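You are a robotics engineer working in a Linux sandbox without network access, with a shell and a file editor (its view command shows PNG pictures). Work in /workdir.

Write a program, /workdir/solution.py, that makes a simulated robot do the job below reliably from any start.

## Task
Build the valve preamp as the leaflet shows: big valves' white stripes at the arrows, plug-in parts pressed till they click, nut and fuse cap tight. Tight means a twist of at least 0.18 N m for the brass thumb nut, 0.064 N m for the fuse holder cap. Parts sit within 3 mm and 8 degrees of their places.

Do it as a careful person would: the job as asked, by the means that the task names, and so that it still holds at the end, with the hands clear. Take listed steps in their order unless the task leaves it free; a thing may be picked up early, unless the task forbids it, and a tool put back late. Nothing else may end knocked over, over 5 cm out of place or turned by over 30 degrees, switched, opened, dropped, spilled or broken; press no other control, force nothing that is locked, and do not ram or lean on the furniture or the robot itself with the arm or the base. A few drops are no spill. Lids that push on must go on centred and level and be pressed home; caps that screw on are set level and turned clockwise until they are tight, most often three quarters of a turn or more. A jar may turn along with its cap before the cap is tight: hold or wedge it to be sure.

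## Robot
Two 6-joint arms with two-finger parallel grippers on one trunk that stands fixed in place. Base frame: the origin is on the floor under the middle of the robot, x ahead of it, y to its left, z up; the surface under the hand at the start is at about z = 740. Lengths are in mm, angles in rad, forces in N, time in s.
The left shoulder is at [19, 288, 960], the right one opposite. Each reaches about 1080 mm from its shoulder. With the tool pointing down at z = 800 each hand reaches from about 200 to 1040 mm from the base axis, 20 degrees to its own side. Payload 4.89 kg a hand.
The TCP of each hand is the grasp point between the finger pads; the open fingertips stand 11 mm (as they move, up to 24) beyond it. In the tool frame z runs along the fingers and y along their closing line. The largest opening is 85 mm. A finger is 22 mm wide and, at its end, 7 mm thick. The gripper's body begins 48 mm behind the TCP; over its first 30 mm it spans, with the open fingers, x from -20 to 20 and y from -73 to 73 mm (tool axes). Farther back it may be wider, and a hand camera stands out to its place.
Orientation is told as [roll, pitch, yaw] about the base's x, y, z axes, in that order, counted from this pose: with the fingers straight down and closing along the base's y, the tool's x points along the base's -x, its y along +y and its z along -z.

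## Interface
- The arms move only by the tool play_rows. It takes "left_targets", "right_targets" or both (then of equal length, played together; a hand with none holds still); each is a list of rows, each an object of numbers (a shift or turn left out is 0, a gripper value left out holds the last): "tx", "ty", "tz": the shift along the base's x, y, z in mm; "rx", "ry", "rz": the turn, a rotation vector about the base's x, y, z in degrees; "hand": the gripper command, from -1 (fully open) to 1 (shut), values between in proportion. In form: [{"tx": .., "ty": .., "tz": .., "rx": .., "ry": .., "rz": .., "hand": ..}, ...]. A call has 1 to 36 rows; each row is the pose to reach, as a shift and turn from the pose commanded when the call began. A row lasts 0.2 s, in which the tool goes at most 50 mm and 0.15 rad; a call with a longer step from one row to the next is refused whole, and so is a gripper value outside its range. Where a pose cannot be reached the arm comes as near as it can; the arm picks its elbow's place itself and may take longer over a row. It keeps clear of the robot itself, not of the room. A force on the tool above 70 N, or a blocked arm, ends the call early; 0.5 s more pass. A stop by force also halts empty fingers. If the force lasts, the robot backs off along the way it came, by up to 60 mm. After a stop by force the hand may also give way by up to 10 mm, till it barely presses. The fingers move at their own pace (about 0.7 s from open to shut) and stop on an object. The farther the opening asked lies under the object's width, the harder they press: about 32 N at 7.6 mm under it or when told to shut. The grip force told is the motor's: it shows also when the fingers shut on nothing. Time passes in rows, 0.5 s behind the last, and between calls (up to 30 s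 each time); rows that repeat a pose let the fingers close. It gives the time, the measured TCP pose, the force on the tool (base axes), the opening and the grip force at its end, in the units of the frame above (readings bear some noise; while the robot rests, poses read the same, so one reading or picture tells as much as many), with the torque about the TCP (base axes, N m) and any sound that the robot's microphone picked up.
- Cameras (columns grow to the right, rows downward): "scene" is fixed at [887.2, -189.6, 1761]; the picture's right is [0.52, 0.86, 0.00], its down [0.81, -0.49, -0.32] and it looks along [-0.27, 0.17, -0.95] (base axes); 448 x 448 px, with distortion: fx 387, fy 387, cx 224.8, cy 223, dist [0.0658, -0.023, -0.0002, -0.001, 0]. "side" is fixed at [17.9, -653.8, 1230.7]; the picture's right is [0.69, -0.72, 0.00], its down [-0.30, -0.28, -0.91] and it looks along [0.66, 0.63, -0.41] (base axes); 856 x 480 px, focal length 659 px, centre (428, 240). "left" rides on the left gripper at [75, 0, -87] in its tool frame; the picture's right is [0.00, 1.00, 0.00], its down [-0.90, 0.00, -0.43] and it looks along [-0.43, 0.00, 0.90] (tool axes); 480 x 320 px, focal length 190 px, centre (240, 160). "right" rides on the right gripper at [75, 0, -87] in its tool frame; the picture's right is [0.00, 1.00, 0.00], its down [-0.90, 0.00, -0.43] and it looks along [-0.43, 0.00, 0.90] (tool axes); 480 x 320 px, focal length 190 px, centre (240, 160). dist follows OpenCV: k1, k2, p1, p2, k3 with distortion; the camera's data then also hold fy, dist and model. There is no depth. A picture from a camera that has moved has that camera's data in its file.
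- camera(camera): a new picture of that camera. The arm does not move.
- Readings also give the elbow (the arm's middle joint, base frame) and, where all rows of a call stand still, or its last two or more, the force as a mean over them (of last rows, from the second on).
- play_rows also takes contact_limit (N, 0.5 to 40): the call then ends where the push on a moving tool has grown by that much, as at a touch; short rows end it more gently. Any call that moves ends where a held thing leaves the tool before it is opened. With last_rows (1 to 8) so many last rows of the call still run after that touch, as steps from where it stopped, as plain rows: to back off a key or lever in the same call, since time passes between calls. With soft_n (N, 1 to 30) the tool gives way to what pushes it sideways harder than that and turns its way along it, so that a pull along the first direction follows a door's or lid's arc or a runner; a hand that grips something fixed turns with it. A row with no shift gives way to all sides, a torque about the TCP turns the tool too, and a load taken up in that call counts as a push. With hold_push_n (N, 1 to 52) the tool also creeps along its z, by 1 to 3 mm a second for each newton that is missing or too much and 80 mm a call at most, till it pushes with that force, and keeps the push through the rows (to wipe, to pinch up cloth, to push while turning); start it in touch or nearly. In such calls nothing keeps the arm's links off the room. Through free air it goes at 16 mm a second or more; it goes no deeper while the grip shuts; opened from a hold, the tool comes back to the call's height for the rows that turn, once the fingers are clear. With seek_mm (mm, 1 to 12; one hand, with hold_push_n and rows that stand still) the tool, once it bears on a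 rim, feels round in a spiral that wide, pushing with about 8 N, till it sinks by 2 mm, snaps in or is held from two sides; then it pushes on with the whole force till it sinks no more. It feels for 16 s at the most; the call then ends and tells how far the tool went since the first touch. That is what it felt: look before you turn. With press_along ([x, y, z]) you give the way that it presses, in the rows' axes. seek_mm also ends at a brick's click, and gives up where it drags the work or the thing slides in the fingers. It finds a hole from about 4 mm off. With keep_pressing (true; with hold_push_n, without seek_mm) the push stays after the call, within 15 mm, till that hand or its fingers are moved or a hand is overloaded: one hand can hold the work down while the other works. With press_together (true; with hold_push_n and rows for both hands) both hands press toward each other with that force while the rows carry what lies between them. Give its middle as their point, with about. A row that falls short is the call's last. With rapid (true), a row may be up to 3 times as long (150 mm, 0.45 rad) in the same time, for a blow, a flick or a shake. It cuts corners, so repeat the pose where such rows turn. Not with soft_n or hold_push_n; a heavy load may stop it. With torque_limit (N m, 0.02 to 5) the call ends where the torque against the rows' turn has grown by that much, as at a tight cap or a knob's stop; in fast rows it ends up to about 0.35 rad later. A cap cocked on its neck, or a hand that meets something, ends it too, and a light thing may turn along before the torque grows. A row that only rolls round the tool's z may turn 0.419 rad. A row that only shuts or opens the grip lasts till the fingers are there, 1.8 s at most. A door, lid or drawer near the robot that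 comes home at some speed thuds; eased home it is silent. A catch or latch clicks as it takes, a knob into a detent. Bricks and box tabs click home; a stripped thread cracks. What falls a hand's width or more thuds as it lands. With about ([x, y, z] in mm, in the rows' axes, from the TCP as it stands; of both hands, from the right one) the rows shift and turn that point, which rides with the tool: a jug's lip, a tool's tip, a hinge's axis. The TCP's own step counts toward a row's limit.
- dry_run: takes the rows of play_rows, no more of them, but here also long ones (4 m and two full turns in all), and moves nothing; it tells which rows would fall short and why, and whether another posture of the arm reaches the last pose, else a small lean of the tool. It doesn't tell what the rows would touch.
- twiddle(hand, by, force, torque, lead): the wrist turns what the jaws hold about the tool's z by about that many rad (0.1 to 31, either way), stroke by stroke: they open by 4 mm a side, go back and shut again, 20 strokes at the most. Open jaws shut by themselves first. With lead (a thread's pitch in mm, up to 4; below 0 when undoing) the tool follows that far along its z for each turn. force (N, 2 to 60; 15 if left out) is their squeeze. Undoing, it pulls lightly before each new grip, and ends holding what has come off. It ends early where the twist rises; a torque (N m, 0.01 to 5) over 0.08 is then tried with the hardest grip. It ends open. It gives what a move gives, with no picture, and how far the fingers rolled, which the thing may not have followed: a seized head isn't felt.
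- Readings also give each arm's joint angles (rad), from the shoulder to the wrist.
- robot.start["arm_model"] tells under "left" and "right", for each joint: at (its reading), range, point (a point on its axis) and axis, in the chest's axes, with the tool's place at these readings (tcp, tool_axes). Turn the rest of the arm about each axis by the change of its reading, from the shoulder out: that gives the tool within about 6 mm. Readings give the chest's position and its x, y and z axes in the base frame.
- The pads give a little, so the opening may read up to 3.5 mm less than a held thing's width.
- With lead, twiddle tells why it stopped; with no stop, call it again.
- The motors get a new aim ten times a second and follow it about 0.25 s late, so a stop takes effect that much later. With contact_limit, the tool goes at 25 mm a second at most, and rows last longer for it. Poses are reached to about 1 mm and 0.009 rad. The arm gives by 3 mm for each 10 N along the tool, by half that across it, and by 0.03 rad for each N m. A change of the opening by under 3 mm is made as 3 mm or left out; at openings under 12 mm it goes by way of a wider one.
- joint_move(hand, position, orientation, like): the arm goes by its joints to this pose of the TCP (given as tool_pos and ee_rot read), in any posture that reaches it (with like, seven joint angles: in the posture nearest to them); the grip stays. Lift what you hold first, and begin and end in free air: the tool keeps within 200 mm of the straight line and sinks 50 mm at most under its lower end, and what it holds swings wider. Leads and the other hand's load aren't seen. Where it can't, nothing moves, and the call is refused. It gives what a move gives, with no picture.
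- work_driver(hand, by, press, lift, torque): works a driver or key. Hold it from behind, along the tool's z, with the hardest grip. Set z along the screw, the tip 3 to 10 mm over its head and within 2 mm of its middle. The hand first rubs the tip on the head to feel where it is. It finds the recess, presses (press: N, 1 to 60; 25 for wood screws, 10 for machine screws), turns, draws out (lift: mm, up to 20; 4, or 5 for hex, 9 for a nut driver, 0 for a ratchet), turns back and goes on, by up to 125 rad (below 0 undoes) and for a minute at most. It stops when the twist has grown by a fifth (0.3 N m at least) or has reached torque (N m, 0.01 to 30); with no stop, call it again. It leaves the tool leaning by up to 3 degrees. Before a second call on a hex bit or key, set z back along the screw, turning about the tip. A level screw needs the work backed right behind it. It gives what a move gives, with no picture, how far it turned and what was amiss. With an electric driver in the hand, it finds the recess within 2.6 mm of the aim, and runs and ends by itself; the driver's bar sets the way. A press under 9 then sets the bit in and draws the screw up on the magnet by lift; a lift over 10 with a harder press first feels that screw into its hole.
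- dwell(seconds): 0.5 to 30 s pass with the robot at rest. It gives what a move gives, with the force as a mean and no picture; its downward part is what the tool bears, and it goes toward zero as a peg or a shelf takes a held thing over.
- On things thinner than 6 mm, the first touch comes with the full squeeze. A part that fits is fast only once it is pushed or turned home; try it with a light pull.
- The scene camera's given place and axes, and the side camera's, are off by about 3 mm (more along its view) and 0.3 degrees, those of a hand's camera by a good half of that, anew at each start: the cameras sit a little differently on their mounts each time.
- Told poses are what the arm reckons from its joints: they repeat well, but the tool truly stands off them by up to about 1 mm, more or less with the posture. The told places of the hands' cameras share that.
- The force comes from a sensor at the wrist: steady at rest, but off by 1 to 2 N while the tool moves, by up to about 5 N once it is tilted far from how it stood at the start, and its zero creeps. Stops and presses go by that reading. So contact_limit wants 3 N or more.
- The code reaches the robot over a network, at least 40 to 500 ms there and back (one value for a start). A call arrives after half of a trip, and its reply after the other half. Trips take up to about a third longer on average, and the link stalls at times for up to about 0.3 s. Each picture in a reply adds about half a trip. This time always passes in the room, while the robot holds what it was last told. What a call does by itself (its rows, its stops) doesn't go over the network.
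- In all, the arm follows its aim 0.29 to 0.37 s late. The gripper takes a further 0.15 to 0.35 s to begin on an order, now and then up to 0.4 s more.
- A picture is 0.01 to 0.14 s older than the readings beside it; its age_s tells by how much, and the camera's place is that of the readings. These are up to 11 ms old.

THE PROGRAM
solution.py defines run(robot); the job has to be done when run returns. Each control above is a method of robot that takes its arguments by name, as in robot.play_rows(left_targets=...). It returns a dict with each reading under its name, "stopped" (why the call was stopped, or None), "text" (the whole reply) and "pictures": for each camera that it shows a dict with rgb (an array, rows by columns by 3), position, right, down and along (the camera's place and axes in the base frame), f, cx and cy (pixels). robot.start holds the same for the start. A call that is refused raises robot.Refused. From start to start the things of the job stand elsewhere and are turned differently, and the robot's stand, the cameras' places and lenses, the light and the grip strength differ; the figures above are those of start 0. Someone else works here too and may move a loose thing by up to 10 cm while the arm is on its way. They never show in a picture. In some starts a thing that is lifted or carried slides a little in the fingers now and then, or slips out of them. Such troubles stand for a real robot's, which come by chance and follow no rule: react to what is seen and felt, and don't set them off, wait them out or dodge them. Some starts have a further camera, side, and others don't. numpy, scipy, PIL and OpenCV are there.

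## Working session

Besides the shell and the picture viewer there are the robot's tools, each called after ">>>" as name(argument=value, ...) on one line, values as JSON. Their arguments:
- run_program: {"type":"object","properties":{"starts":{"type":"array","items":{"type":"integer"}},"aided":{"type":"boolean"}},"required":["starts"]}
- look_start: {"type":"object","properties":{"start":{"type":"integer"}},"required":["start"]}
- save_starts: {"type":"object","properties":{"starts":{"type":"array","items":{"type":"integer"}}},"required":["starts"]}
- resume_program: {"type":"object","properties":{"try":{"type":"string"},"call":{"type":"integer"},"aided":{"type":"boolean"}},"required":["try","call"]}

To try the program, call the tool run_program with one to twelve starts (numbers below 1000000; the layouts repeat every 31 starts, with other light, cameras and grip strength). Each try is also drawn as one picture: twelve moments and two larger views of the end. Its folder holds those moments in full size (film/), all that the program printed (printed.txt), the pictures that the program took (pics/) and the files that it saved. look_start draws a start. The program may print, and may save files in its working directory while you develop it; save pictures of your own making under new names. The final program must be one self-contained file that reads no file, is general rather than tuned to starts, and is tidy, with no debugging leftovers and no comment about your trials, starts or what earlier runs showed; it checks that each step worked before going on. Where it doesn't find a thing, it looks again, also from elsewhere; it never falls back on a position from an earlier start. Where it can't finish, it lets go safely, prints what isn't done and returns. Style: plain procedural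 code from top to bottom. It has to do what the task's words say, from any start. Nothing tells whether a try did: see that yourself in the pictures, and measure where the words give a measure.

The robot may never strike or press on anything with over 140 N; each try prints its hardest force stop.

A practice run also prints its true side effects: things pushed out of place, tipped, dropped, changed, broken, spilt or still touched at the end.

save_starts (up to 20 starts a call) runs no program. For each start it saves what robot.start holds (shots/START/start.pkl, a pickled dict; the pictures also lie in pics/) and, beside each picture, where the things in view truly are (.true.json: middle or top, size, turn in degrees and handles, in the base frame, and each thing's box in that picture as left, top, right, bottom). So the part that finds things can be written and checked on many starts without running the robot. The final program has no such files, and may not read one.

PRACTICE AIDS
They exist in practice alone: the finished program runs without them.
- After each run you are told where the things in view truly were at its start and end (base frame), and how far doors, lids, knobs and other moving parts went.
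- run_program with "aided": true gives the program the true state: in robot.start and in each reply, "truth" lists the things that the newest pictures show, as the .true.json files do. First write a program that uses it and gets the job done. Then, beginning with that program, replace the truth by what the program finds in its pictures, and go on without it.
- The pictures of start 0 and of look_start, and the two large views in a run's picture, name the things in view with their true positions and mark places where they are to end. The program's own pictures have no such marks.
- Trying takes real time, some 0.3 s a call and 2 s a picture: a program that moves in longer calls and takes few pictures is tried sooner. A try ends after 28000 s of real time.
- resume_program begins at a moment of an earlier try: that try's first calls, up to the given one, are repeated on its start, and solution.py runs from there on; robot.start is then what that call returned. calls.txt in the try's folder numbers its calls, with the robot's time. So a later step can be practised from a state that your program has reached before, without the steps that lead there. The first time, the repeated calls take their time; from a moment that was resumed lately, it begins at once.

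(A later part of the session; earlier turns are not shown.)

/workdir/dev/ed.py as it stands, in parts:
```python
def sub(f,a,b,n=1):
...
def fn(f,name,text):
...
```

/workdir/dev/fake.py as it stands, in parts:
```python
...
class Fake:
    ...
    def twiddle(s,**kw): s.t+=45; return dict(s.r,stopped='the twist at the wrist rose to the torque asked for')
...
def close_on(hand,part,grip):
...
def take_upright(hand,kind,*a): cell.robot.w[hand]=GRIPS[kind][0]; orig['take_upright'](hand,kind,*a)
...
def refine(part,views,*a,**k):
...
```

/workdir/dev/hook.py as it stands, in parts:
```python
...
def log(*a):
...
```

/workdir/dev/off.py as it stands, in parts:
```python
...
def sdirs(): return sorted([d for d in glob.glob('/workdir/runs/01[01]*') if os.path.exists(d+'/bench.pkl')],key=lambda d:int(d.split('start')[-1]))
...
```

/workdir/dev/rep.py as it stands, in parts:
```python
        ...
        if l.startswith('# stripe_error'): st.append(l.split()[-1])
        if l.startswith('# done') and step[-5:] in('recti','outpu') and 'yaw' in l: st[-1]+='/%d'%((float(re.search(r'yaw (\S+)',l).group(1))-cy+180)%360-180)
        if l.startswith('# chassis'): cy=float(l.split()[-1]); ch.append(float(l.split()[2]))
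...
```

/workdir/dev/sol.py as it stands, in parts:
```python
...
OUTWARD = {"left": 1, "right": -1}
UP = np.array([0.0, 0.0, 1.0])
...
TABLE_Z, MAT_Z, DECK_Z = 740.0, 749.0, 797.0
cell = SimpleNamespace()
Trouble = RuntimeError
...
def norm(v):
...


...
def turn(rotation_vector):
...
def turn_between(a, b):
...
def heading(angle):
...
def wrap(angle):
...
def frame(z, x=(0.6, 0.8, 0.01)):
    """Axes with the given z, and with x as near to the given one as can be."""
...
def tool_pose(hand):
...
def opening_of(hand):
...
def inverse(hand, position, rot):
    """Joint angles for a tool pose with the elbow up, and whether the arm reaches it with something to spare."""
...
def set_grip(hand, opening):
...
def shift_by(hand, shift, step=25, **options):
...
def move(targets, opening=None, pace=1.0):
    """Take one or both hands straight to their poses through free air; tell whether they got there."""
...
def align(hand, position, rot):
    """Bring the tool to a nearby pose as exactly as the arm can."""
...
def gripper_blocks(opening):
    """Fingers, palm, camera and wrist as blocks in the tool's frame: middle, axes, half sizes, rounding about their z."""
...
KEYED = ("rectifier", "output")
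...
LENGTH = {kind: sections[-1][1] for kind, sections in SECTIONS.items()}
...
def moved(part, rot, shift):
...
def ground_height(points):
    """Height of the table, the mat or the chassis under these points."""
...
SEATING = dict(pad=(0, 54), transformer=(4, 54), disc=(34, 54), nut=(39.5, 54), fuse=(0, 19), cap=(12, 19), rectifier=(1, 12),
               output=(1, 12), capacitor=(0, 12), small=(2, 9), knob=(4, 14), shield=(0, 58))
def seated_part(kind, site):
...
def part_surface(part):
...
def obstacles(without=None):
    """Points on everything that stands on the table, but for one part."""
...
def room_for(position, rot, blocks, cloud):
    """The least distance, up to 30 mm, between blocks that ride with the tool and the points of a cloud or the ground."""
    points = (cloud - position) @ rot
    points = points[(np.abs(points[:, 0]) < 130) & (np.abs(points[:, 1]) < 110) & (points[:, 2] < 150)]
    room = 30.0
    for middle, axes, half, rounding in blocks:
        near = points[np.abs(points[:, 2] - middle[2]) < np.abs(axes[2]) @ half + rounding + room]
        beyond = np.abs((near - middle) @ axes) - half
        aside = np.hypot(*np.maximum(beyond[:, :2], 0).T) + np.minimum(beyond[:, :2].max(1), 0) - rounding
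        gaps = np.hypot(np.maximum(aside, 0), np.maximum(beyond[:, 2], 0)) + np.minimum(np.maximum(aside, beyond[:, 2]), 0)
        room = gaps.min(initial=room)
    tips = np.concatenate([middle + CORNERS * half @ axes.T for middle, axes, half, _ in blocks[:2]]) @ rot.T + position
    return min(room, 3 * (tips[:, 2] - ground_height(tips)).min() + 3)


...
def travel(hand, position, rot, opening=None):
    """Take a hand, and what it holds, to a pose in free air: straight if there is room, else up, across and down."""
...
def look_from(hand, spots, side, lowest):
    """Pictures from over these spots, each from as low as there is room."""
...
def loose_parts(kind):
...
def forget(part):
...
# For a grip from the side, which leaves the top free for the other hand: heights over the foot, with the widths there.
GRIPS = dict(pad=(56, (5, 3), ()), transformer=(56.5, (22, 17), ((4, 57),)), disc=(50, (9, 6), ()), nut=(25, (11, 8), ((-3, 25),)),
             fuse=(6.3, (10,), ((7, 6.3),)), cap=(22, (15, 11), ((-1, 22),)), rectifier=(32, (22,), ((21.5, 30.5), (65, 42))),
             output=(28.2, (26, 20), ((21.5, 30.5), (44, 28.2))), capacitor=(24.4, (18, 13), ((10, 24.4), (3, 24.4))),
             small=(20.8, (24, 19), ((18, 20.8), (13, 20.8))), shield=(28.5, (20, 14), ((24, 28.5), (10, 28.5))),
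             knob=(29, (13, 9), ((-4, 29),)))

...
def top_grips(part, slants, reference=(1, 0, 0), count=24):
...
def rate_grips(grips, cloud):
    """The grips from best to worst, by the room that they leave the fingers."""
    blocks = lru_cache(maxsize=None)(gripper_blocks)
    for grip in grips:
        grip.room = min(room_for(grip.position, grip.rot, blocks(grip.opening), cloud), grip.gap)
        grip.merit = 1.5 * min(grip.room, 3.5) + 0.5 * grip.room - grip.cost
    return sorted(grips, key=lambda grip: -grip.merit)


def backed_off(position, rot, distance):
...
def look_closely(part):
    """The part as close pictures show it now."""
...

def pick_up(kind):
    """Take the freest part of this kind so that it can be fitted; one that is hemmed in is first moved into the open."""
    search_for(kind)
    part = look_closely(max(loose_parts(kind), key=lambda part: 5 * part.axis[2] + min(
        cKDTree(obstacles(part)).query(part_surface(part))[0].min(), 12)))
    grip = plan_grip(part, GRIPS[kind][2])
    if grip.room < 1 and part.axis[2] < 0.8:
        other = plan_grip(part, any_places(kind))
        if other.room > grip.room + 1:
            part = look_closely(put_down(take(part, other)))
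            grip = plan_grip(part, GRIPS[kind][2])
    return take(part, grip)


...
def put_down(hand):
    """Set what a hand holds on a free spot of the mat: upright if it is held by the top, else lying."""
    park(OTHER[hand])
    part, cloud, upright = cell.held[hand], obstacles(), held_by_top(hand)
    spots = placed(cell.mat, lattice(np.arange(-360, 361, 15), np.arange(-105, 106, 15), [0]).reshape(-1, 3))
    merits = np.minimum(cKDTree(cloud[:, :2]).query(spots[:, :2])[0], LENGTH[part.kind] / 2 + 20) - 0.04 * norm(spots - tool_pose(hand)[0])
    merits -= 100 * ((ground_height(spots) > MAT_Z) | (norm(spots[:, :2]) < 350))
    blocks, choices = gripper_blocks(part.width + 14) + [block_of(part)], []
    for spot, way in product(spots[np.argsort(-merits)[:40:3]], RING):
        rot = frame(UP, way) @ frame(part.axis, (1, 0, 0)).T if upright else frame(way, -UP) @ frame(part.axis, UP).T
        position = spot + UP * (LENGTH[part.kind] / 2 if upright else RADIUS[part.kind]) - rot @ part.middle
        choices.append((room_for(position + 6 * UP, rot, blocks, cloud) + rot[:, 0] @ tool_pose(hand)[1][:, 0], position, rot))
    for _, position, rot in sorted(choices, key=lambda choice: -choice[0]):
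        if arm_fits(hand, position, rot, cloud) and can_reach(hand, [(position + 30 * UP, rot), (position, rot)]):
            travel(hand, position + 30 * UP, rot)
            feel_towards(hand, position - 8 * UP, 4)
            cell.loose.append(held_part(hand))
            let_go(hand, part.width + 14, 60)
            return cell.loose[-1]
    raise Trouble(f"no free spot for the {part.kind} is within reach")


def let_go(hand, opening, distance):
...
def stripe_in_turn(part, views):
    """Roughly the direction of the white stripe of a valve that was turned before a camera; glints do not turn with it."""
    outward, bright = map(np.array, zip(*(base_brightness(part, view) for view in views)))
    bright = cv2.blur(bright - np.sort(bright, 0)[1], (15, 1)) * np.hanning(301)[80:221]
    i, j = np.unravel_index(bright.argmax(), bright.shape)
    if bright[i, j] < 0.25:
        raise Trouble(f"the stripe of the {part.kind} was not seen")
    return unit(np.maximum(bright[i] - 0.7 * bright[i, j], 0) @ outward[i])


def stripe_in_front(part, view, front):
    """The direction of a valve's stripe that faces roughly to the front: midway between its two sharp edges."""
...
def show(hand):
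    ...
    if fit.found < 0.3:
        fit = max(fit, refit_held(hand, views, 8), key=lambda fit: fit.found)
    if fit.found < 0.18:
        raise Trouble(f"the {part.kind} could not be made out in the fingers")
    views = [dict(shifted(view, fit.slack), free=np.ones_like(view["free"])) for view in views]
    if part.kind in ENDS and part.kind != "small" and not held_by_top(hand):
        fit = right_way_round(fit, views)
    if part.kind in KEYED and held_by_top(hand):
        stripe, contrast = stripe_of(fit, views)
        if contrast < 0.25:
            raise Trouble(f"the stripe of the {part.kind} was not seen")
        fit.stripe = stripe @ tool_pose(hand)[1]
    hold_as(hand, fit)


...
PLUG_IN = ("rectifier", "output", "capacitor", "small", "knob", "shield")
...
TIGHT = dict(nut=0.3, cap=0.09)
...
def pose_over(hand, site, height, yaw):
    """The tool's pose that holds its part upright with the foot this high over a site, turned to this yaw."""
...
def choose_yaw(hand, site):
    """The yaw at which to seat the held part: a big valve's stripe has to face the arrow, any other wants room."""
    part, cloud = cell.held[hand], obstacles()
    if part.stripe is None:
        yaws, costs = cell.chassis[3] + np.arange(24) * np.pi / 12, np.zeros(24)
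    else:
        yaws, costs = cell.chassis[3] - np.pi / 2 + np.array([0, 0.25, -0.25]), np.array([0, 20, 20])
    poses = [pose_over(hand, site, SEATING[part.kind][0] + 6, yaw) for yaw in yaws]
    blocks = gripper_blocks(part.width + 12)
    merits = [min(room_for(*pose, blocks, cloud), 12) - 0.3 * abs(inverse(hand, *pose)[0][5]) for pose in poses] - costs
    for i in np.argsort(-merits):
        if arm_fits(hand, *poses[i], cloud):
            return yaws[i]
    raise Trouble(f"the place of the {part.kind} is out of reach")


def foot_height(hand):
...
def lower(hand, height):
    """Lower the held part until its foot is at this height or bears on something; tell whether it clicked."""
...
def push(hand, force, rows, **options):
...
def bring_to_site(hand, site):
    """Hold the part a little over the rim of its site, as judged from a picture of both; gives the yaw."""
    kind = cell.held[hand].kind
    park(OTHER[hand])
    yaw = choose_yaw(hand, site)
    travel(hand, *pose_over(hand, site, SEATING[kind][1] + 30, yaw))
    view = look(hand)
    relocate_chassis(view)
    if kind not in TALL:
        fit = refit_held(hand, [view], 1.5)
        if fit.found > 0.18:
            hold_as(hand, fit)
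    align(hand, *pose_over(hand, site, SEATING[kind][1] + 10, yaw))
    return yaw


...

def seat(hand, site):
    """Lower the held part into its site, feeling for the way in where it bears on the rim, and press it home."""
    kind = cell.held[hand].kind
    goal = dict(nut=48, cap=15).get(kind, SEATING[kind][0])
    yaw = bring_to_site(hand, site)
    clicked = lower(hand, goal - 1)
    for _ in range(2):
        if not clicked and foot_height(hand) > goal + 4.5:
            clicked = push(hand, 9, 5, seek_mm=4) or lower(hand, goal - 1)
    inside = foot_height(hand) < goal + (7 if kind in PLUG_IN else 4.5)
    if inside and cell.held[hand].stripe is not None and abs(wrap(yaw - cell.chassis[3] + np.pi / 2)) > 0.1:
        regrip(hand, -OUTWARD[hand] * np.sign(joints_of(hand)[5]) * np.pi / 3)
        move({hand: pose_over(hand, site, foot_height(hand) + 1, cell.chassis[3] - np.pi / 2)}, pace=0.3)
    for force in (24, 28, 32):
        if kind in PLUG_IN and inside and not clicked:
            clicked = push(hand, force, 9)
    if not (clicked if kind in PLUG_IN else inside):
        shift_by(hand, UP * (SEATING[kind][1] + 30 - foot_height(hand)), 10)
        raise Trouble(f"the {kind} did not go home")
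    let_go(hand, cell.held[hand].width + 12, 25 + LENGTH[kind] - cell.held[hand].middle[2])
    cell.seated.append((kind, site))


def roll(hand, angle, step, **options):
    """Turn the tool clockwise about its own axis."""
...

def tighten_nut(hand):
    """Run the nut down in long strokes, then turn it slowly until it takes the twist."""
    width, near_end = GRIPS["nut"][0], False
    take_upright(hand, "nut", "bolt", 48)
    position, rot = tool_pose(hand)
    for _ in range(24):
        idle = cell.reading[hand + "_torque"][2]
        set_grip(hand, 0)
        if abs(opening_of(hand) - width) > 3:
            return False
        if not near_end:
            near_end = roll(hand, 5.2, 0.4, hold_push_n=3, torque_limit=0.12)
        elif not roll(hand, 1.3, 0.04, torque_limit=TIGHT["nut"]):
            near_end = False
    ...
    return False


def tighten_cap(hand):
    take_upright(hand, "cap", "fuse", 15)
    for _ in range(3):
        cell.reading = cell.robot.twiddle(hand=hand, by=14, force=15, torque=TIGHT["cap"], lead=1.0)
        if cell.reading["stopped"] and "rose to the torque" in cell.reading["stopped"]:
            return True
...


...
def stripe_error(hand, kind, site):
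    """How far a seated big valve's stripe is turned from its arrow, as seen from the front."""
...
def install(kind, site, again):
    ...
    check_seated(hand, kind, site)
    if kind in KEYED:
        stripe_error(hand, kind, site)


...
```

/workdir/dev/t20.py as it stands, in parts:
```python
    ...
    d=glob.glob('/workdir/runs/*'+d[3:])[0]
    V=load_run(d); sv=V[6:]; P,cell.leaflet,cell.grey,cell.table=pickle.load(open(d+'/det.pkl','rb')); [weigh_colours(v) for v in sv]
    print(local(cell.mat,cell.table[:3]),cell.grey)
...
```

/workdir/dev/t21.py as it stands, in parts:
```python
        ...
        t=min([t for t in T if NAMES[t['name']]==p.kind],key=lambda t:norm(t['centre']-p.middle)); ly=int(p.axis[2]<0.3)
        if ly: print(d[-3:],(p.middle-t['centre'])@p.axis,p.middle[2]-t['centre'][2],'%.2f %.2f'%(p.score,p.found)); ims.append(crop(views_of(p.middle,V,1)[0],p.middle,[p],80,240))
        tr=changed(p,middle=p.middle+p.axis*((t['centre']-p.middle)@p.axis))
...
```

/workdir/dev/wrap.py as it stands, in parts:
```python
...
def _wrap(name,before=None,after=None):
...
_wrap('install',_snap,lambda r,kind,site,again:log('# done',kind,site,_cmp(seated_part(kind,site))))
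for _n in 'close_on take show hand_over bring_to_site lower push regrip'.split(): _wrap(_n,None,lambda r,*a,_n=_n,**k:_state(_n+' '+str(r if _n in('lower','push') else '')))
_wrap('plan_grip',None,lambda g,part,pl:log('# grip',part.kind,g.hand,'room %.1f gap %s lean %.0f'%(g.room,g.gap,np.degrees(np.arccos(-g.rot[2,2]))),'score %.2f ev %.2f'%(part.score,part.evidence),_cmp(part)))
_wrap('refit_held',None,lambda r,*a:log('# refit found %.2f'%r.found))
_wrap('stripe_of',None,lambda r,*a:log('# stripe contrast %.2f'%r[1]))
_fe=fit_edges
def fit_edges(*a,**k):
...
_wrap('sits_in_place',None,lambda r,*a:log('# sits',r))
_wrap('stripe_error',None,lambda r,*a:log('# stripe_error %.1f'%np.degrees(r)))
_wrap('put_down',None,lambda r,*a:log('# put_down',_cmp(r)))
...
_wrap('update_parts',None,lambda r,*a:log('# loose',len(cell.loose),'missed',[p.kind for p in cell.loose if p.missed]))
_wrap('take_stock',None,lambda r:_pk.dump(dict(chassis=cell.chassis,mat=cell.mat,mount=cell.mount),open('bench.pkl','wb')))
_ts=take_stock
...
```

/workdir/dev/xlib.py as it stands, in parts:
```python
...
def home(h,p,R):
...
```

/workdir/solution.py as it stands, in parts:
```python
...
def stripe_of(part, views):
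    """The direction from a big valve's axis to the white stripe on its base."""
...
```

```bash
cd /workdir/dev; cat ../runs/014_*/log.txt | grep "hold_push_n': \(28\|32\)" | grep -c snap;  cat ../runs/014_*/log.txt | grep "hold_push_n': 24" | grep -c snap; grep -h twiddle ../runs/014_start93/log.txt | cut -c1-330; awk '/^92 /,/^96 /' ../runs/014_start107/log.txt | cut -c1-330; cat > e7.py <<'E'
from ed import *
sub(75,'if bright[i, j] < 0.25:','if bright[i, j] < 0.45:')
sub(75,'''        stripe, contrast = stripe_of(fit, views)
        if contrast < 0.25:
            raise Trouble(f"the stripe of the {part.kind} was not seen")
        fit.stripe = stripe @ tool_pose(hand)[1]
''','''        fit.stripe = stripe_in_turn(fit, views) @ tool_pose(hand)[1]
''')
sub(70,'''    blocks = lru_cache(maxsize=None)(gripper_blocks)
''','''    blocks = lru_cache(maxsize=None)(lambda shut, opening: gripper_blocks(shut)[:2] + gripper_blocks(opening))
''')
sub(70,'blocks(grip.opening), cloud)','blocks(grip.width, grip.opening), cloud)')
sub(60,'for middle, axes, half, _ in blocks[:2]]','for middle, axes, half, _ in blocks[:4]]')
sub(70,'''nut=(25, (11, 8), ((-3, 25),)),
             fuse=(6.3, (10,), ((7, 6.3),)), cap=(22, (15, 11), ((-1, 22),)),''','''nut=(25, (11, 8, 6), ((-3, 25),)),
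             fuse=(6.3, (10, 7), ((7, 6.3),)), cap=(22, (15, 11, 8), ((-1, 22),)),''')
sub(70,'knob=(29, (13, 9), ((-4, 29),)))','knob=(29, (13, 9, 6.5), ((-4, 29),)))')
sub(70,'''    part = look_closely(max(loose_parts(kind), key=lambda part: 5 * part.axis[2] + min(
        cKDTree(obstacles(part)).query(part_surface(part))[0].min(), 12)))
''','''    part = look_closely(max(loose_parts(kind), key=ease_of))
''')
sub(70,'''def pick_up(kind):
    """Take the freest part of this kind so that it can be fitted;''','''def ease_of(part):
    """Which part of a kind comes first: one that is in the way on the chassis, then one that stands free."""
    room = cKDTree(obstacles(part)).query(part_surface(part))[0].min()
    return 50 * (ground_height(part.middle) > MAT_Z) + 5 * part.axis[2] + min(room, 12)


def pick_up(kind):
    """Take a part of this kind so that it can be fitted;''')
sub(80,'np.array([0, 0.25, -0.25])','np.array([0, 0.13, -0.13])')
sub(80,'''as judged from a picture of both; gives the yaw."""''','''as judged from a picture of both."""''')
sub(80,'''    align(hand, *pose_over(hand, site, SEATING[kind][1] + 10, yaw))
    return yaw
''','''    align(hand, *pose_over(hand, site, SEATING[kind][1] + 10, yaw))
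''')
fn(80,'regrip','''
def turn_to_arrow(hand, site):
    """Leave a big valve standing in its socket, see from the front how its stripe is turned, and take it anew to set that right."""
    held, front = cell.held[hand], heading(cell.chassis[3] - np.pi / 2)
    part = moved(seated_part(held.kind, site), np.eye(3), UP)
    cell.loose.append(part)
    let_go(hand, held.width + 12, 50)
    view = look_from(hand, [part.middle + 125 * front], front, 880)[0]
    stripe, cloud = stripe_in_front(refine(part, [view], [1, 1, 1], 0.005), view, front), obstacles(part)
    grips = [grip for grip in top_grips(part, [0]) if abs(inverse(hand, grip.position, grip.rot)[0][5]) < 2.4]
    for grip in grips:
        grip.cost += 0.2 * norm(turn_between(tool_pose(hand)[1], grip.rot))
    grip = rate_grips(grips, cloud)[0]
    travel(hand, *backed_off(grip.position, grip.rot, 50), grip.opening)
    align(hand, *backed_off(grip.position, grip.rot, 35))
    close_on(hand, part, grip)
    forget(part)
    cell.held[hand].stripe = stripe @ tool_pose(hand)[1]
    move({hand: pose_over(hand, site, foot_height(hand), cell.chassis[3] - np.pi / 2)}, pace=0.3)
''')
fn(80,'seat','''
def seat(hand, site, again):
    """Lower the held part into its site, feeling for the way in where it bears on the rim, and press it home."""
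    kind = cell.held[hand].kind
    goal = dict(nut=48, cap=15).get(kind, SEATING[kind][0])
    bring_to_site(hand, site)
    clicked = lower(hand, goal - 1)
    # A big valve that stays up is most likely standing on its key, so it is looked at again before any feeling about.
    for _ in range(2 if again or kind not in KEYED else 0):
        if not clicked and foot_height(hand) > goal + 4.5:
            clicked = push(hand, 9, 5, seek_mm=4) or lower(hand, goal - 1)
    inside = foot_height(hand) < goal + (6 if kind in PLUG_IN else 4.5)
    if inside and kind in KEYED and not clicked:
        turn_to_arrow(hand, site)
    for force in (24, 29):
        if kind in PLUG_IN and inside and not clicked:
            clicked = push(hand, force, 9)
    if not (clicked if kind in PLUG_IN else inside):
        shift_by(hand, UP * (SEATING[kind][1] + 30 - foot_height(hand)), 10)
        raise Trouble(f"the {kind} did not go home")
    let_go(hand, cell.held[hand].width + 12, 25 + LENGTH[kind] - cell.held[hand].middle[2])
    cell.seated.append((kind, site))
''')
fn(80,'tighten_nut','''
def twist(hand, kind, angle):
    """Screw on by this angle at the most, and tell whether the part has taken the twist that makes it tight."""
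    cell.reading = cell.robot.twiddle(hand=hand, by=angle, force=15, torque=TIGHT[kind], lead=1.0)
    return "rose to the torque" in (cell.reading["stopped"] or "")


def tighten_nut(hand):
    """Run the nut down in long strokes and, when it binds, twist it tight."""
    width = GRIPS["nut"][0]
    take_upright(hand, "nut", "bolt", 41)
    position, rot = tool_pose(hand)
    for _ in range(16):
        set_grip(hand, 0)
        if abs(opening_of(hand) - width) > 3:
            return False
        position[:2] = tool_pose(hand)[0][:2]
        if roll(hand, 5.2, 0.4, hold_push_n=3, torque_limit=0.12) and twist(hand, "nut", 3):
            return True
        set_grip(hand, width + 11)
        move({hand: (position, rot)})
        align(hand, position, rot)
    return False
''')
fn(80,'tighten_cap','''
def tighten_cap(hand):
    take_upright(hand, "cap", "fuse", 14)
    return any(twist(hand, "cap", 14) for _ in range(3))
''')
fn(80,'stripe_error','')
sub(80,'''        seat(hand, site)
''','''        seat(hand, site, again)
''')
sub(80,'''    if kind in KEYED:
        stripe_error(hand, kind, site)
''','')
E
python3 e7.py
python3 - <<'E'
import re
s=open('/workdir/dev/wrap.py').read()
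s=s.replace("push regrip'","push turn_to_arrow'")
s=s.replace("_wrap('stripe_of',None,lambda r,*a:log('# stripe contrast %.2f'%r[1]))\n","")
s=s.replace("_wrap('stripe_error',None,lambda r,*a:log('# stripe_error %.1f'%np.degrees(r)))","_wrap('stripe_in_front',None,lambda r,p,v,f:log('# stripe_error %.1f'%np.degrees(np.arctan2(np.cross(f,r)[2],f@r))))")
s=s.replace("cell.mount),open('bench.pkl'","cell.mount,table=cell.table),open('bench.pkl'")
open('/workdir/dev/wrap.py','w').write(s)
s=open('/workdir/dev/rep.py').read()
s=s.replace("if l.startswith('# done') and step[-5:] in('recti','outpu') and 'yaw' in l:","if l.startswith('# done') and step[-5:] in('recti','outpu') and 'yaw' in l and st:")
open('/workdir/dev/rep.py','w').write(s)
E
cat fake.py | head -70
```

```text
0
98
318 twiddle install/tighten/tighten_cap {'hand': 'right', 'by': 14, 'force': 15, 'torque': 0.09, 'lead': 1.0} t 563.7 real 1114  ['fingers rolled: 13.998', 'strokes: 5']
319 twiddle install/tighten/tighten_cap {'hand': 'right', 'by': 14, 'force': 15, 'torque': 0.09, 'lead': 1.0} t 600.6 real 1178 STOP the twist at the wrist rose to the torque asked for ['fingers rolled: 5.603', 'strokes: 4', 'stopped: the twist at the wrist rose to the torque asked for']
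92  put_down/let_go/set_grip  t 126.1 real 280  
      r [427.9, 396.3, 781.4] [-0.002, -0.001, -1.044] F [0.2, -0.2, 0.3] T [0.04, 0.04, 0.02] w 43.2 0.0
93  put_down/let_go/shift_by  t 127.6 real 282  
      r [427.6, 396.4, 841.3] [0.0, -0.001, -1.044] F [0.2, -0.2, -0.1] T [0.04, 0.05, -0.01] w 43.2 0.0
# put_down est [427.8 396.5 765.6] tilt 89.9 true [431.0, 401.0, 764.0] tilt 91 yaw 30.0 err [-3.2 -4.5  1.6]
#### install pad bolt call 93 t 127.6
94  look_from/park/move  t 129.0 real 283  ['right hand out of reach, approached as far as the arm can: row 3 (row 3: joint 3 at its end (1 is at the shoulder); short by 52.0 mm and 0.0 rad)']
      r [427.1, 395.7, 948.2] [0.002, 0.0, -1.044] F [-0.4, -0.1, -0.1] T [0.02, -0.04, -0.02] w 43.2 0.1
95  look_from/park/move  t 133.5 real 287  
      r [429.6, -519.6, 1079.6] [0.001, 0.0, -0.002] F [-0.7, 0.1, -0.3] T [-0.02, -0.08, 0.0] w 43.2 0.1
96  look_from/travel/move  t 135.7 real 290  
# kinematic stand-in robot: catches code errors, reach problems and modelled collisions
from off import *
import traceback
np.set_printoptions(precision=1,suppress=True,linewidth=170)
class Fake:
    Refused=ValueError
    def __init__(s,start):
        s.start=start; s.r={k:v for k,v in start.items() if k not in('pictures','truth')}; s.r['stopped']=None; s.t=0; s.w={h:0 for h in HANDS}; s.strokes=0; s.notes=[]; s.skip=None
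    def note(s,m):
        who='/'.join([f.name for f in traceback.extract_stack() if f.filename.endswith('sol.py') and f.name not in('play','move','shift_by','install','<listcomp>')][-3:])
        m='%s[%s] %s'%(s.step,who,m)
        if not s.notes or s.notes[-1].split('|')[0]!=m.split('|')[0]: s.notes.append(m)
    def play_rows(s,**kw):
        r=dict(s.r,stopped=None,text=''); R={h:kw[h+'_targets'] for h in HANDS if h+'_targets' in kw}; n=len(next(iter(R.values())))
        assert 1<=n<=36,n
        P={h:tool_pose(h) for h in HANDS}; P0=dict(P); J={h:joints_of(h) for h in HANDS}; k=3 if kw.get('rapid') else 1
        cloud=obstacles(s.skip) if hasattr(cell,'leaflet') else None; s.t+=.5+.1
        for i in range(n):
            dt=.2
            for h in R:
                w=R[h][i]; p=P0[h][0]+[w['tx'],w['ty'],w['tz']]; rot=turn(np.radians([w['rx'],w['ry'],w['rz']]))@P0[h][1]
                a=turn_between(P[h][1],rot); roll=norm(np.cross(a,rot[:,2]))<.01
                if norm(p-P[h][0])>50*k or norm(a)>max(.15*k,.419*roll): s.note('REFUSED| step %.0f %.2f'%(norm(p-P[h][0]),norm(a)))
                if 'contact_limit' in kw: dt=max(dt,norm(p-P[h][0])/25)
                j,ok=inverse(h,p,rot)
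                if not ok and norm(forward(h,j)[0]-p)>2: s.note('unreachable %s| %s %s'%(h,p,np.degrees(j)))
                elif np.abs(j-J[h]).max()>1.2: s.note('joint jump %s| %s -> %s'%(h,np.degrees(J[h]),np.degrees(j)))
                J[h]=j; P[h]=p,rot
                if 'hand' in w: r[h+'_gripper_width']=max((1-w['hand'])*42.5,s.w[h] if w['hand']>.99 else 0); dt+=.8*(n==1)
                if cloud is not None:
                    room=room_for(p,rot,gripper_blocks(r[h+'_gripper_width']),cloud)
                    if room<0 and not s.quiet: s.note('hits %s| %.0f at %s'%(h,room,p))
            if norm(P['left'][0]-P['right'][0])<330:
                pts=np.concatenate([block_surface(b,6) for b in gripper_blocks(r['left_gripper_width'])[:-2]])@P['left'][1].T+P['left'][0]
                room=room_for(*P['right'],gripper_blocks(r['right_gripper_width']),pts)
                if room<2: s.note('hands meet| %.0f'%room)
            s.t+=dt
        for h in R:
            r[h+'_tool_pos']=P[h][0]; r[h+'_ee_rot']=Rotation.from_matrix(P[h][1]@TOOL_DOWN.T).as_euler('xyz'); r[h+'_joint angles']=np.insert(J[h],2,0)
        if kw.get('hold_push_n',0)>15: r['text']='heard: snap'
        if 'torque_limit' in kw:
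            s.strokes+=1
            if s.strokes>7: r['stopped']='the torque grew'; r[h+'_torque']=[0,0,s.strokes*.3]
        s.r=r; return r
    def dry_run(s,**kw): s.t+=.2; return dict(text='every row is in reach')
    def twiddle(s,**kw): s.t+=45; return dict(s.r,stopped='the twist at the wrist rose to the torque asked for')
    def camera(s,camera): s.t+=.8; return dict(pictures={camera:s.start['pictures'][camera]})
orig=dict(vars(sol))
def close_on(hand,part,grip):
    cell.robot.w[hand]=grip.width; cell.robot.skip=part; cell.robot.quiet=not any(part is p for p in cell.loose); orig['close_on'](hand,part,grip); cell.robot.quiet=False
def put_down(h): cell.robot.note('put_down'); r=orig['put_down'](h); return r
sol.put_down=put_down
def take_upright(hand,kind,*a): cell.robot.w[hand]=GRIPS[kind][0]; orig['take_upright'](hand,kind,*a)
def tighten(*a): cell.robot.quiet=True; orig['tighten'](*a); cell.robot.quiet=False
def refine(part,views,*a,**k):
    return changed(part,found=.9,slack=np.zeros(3))
sol.close_on=close_on; sol.take_upright=take_upright; sol.refine=refine; sol.tighten=tighten
sol.update_parts=lambda *a:None; sol.weigh_colours=lambda v:None; sol.colour_score=lambda *a:[1]; sol.relocate_chassis=lambda *a:True
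sol.right_way_round=lambda p,v:p; sol.stripe_of=lambda p,v:(frame(p.axis)@heading(cell.dice.uniform(0,7)),1)
if os.path.exists('/workdir/dev/fake_more.py'): exec(open('/workdir/dev/fake_more.py').read())
for d in sdirs():
    if len(sys.argv)>1 and d[-2:] not in sys.argv[1:]: continue
    st=pickle.load(open(d+'/start.pkl','rb')); boot(st); b=pickle.load(open(d+'/bench.pkl','rb')); cell.mount=b['mount']; cell.chassis=b['chassis']; cell.mat=b['mat']
    P,cell.leaflet,cell.grey=pickle.load(open(d+'/det.pkl','rb')); cell.loose=list(P); [setattr(p,'missed',False) for p in P]; F=cell.robot=Fake(st); F.quiet=False; t=time.time()
    F.step='secure'; secure_parts()
    for kind,site in STEPS:
        F.step=kind
        try: install(kind,site,False)
        except Trouble as e: F.note('TROUBLE '+str(e)); cell.held.clear()
    print(d[-2:],'sim %.0f real %.0f'%(F.t,time.time()-t)); print('\n'.join('   '+n for n in F.notes),flush=True)
```

```bash
cd /workdir/dev; python3 - <<'E'
from ed import *
sub(70,'(norm(spots[:, :2]) < 350))','(norm(spots[:, :2]) < 350) | (spots[:, 1] * OUTWARD[hand] < -200))')
s=open('fake.py').read()
s=s.replace("sol.stripe_of=lambda p,v:(frame(p.axis)@heading(cell.dice.uniform(0,7)),1)","sol.stripe_in_turn=lambda p,v:frame(p.axis)@heading(cell.dice.uniform(0,7)); sol.stripe_in_front=lambda p,v,f:turn(UP*cell.dice.uniform(-.3,.3))@f")
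s=s.replace("""for d in sdirs():
    if len(sys.argv)>1 and d[-2:] not in sys.argv[1:]: continue""","""for d in [f[:-8] for f in sorted(glob.glob('/workdir/runs/0*/det.pkl'))]:
    if d.split('start')[-1] not in sys.argv[1:] or '013_' in d: continue""")
s=s.replace("P,cell.leaflet,cell.grey=pickle","P,cell.leaflet,cell.grey,cell.table=pickle").replace("print(d[-2:],","print(d[-3:],")
open('fake.py','w').write(s)
E
export OMP_NUM_THREADS=1 OPENBLAS_NUM_THREADS=1; (python3 fake.py 62 75 81 96 > ../tmp/a.txt 2>&1 &  sleep 2; python3 fake.py 64 85 107 109 > ../tmp/b.txt 2>&1; wait; cat ../tmp/a.txt ../tmp/b.txt) | cut -c1-200
```

```text
t62 sim 1081 real 49
   pad[seat/lower/feel_towards] hits left| -3 at [704.6  91.  815. ]
   disc[seat/lower/feel_towards] hits left| -1 at [704.6  91.  848.2]
t75 sim 1038 real 50
   pad[seat/lower/feel_towards] hits left| -3 at [462.  -48.7 815. ]
   disc[seat/lower/feel_towards] hits left| -1 at [462.  -48.7 848.2]
t81 sim 1114 real 71
   pad[seat/lower/feel_towards] hits left| -3 at [573.4 -94.8 815. ]
   disc[seat/lower/feel_towards] hits left| -1 at [573.4 -94.8 848.2]
   output[pick_up] put_down
t96 sim 1102 real 60
   pad[seat/lower/feel_towards] hits left| -3 at [558.4 139.4 815. ]
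   disc[seat/lower/feel_towards] hits left| -1 at [558.4 139.4 848.2]
   cap[pick_up] put_down
   cap[pick_up/put_down/feel_towards] hits left| -14 at [375.3  54.3 767.4]
   cap[put_down/let_go/set_grip] hits left| -11 at [375.3  54.3 767.4]
   cap[take/close_on/set_grip] hits left| -1 at [388.3  54.3 772. ]
t64 sim 1098 real 69
   secure[secure_parts] put_down
   pad[seat/lower/feel_towards] hits left| -3 at [783.3   0.2 815. ]
   disc[seat/lower/feel_towards] hits left| -1 at [779.9   1.2 847.8]
t85 sim 1010 real 59
   secure[secure_parts] put_down
   secure[secure_parts/put_down/feel_towards] hits right| -3 at [ 459.7 -261.4  770.8]
   pad[seat/lower/feel_towards] hits left| -3 at [564.4 196.  815. ]
   disc[seat/lower/feel_towards] hits left| -1 at [564.4 196.  848.2]
107 sim 1060 real 62
   secure[secure_parts] put_down
   secure[secure_parts/put_down/feel_towards] hits right| -3 at [ 539.7 -249.6  770.7]
   pad[seat/lower/feel_towards] hits left| -3 at [591.7 194.5 815. ]
   disc[seat/lower/feel_towards] hits left| -1 at [591.7 194.5 848.2]
109 sim 1064 real 54
   pad[seat/lower/feel_towards] hits left| -3 at [501.5  45.8 815. ]
   disc[seat/lower/feel_towards] hits left| -1 at [501.5  45.8 848.2]
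```

```bash
cd /workdir; ls; wc -l src/*.py; df -h /workdir | tail -1
```

```text
build.py
dev
pics
runs
shots
showlog.sh
solution.py
src
start0
tmp
zoom.py
  261 src/10_base.py
  116 src/20_pictures.py
  121 src/30_bench.py
  125 src/40_parts.py
  310 src/50_finding.py
   96 src/60_room.py
  286 src/70_taking.py
  122 src/75_in_hand.py
  207 src/80_fitting.py
   68 src/90_job.py
 1712 total
/dev/vda        252G  6.5G   75G   9% /
```

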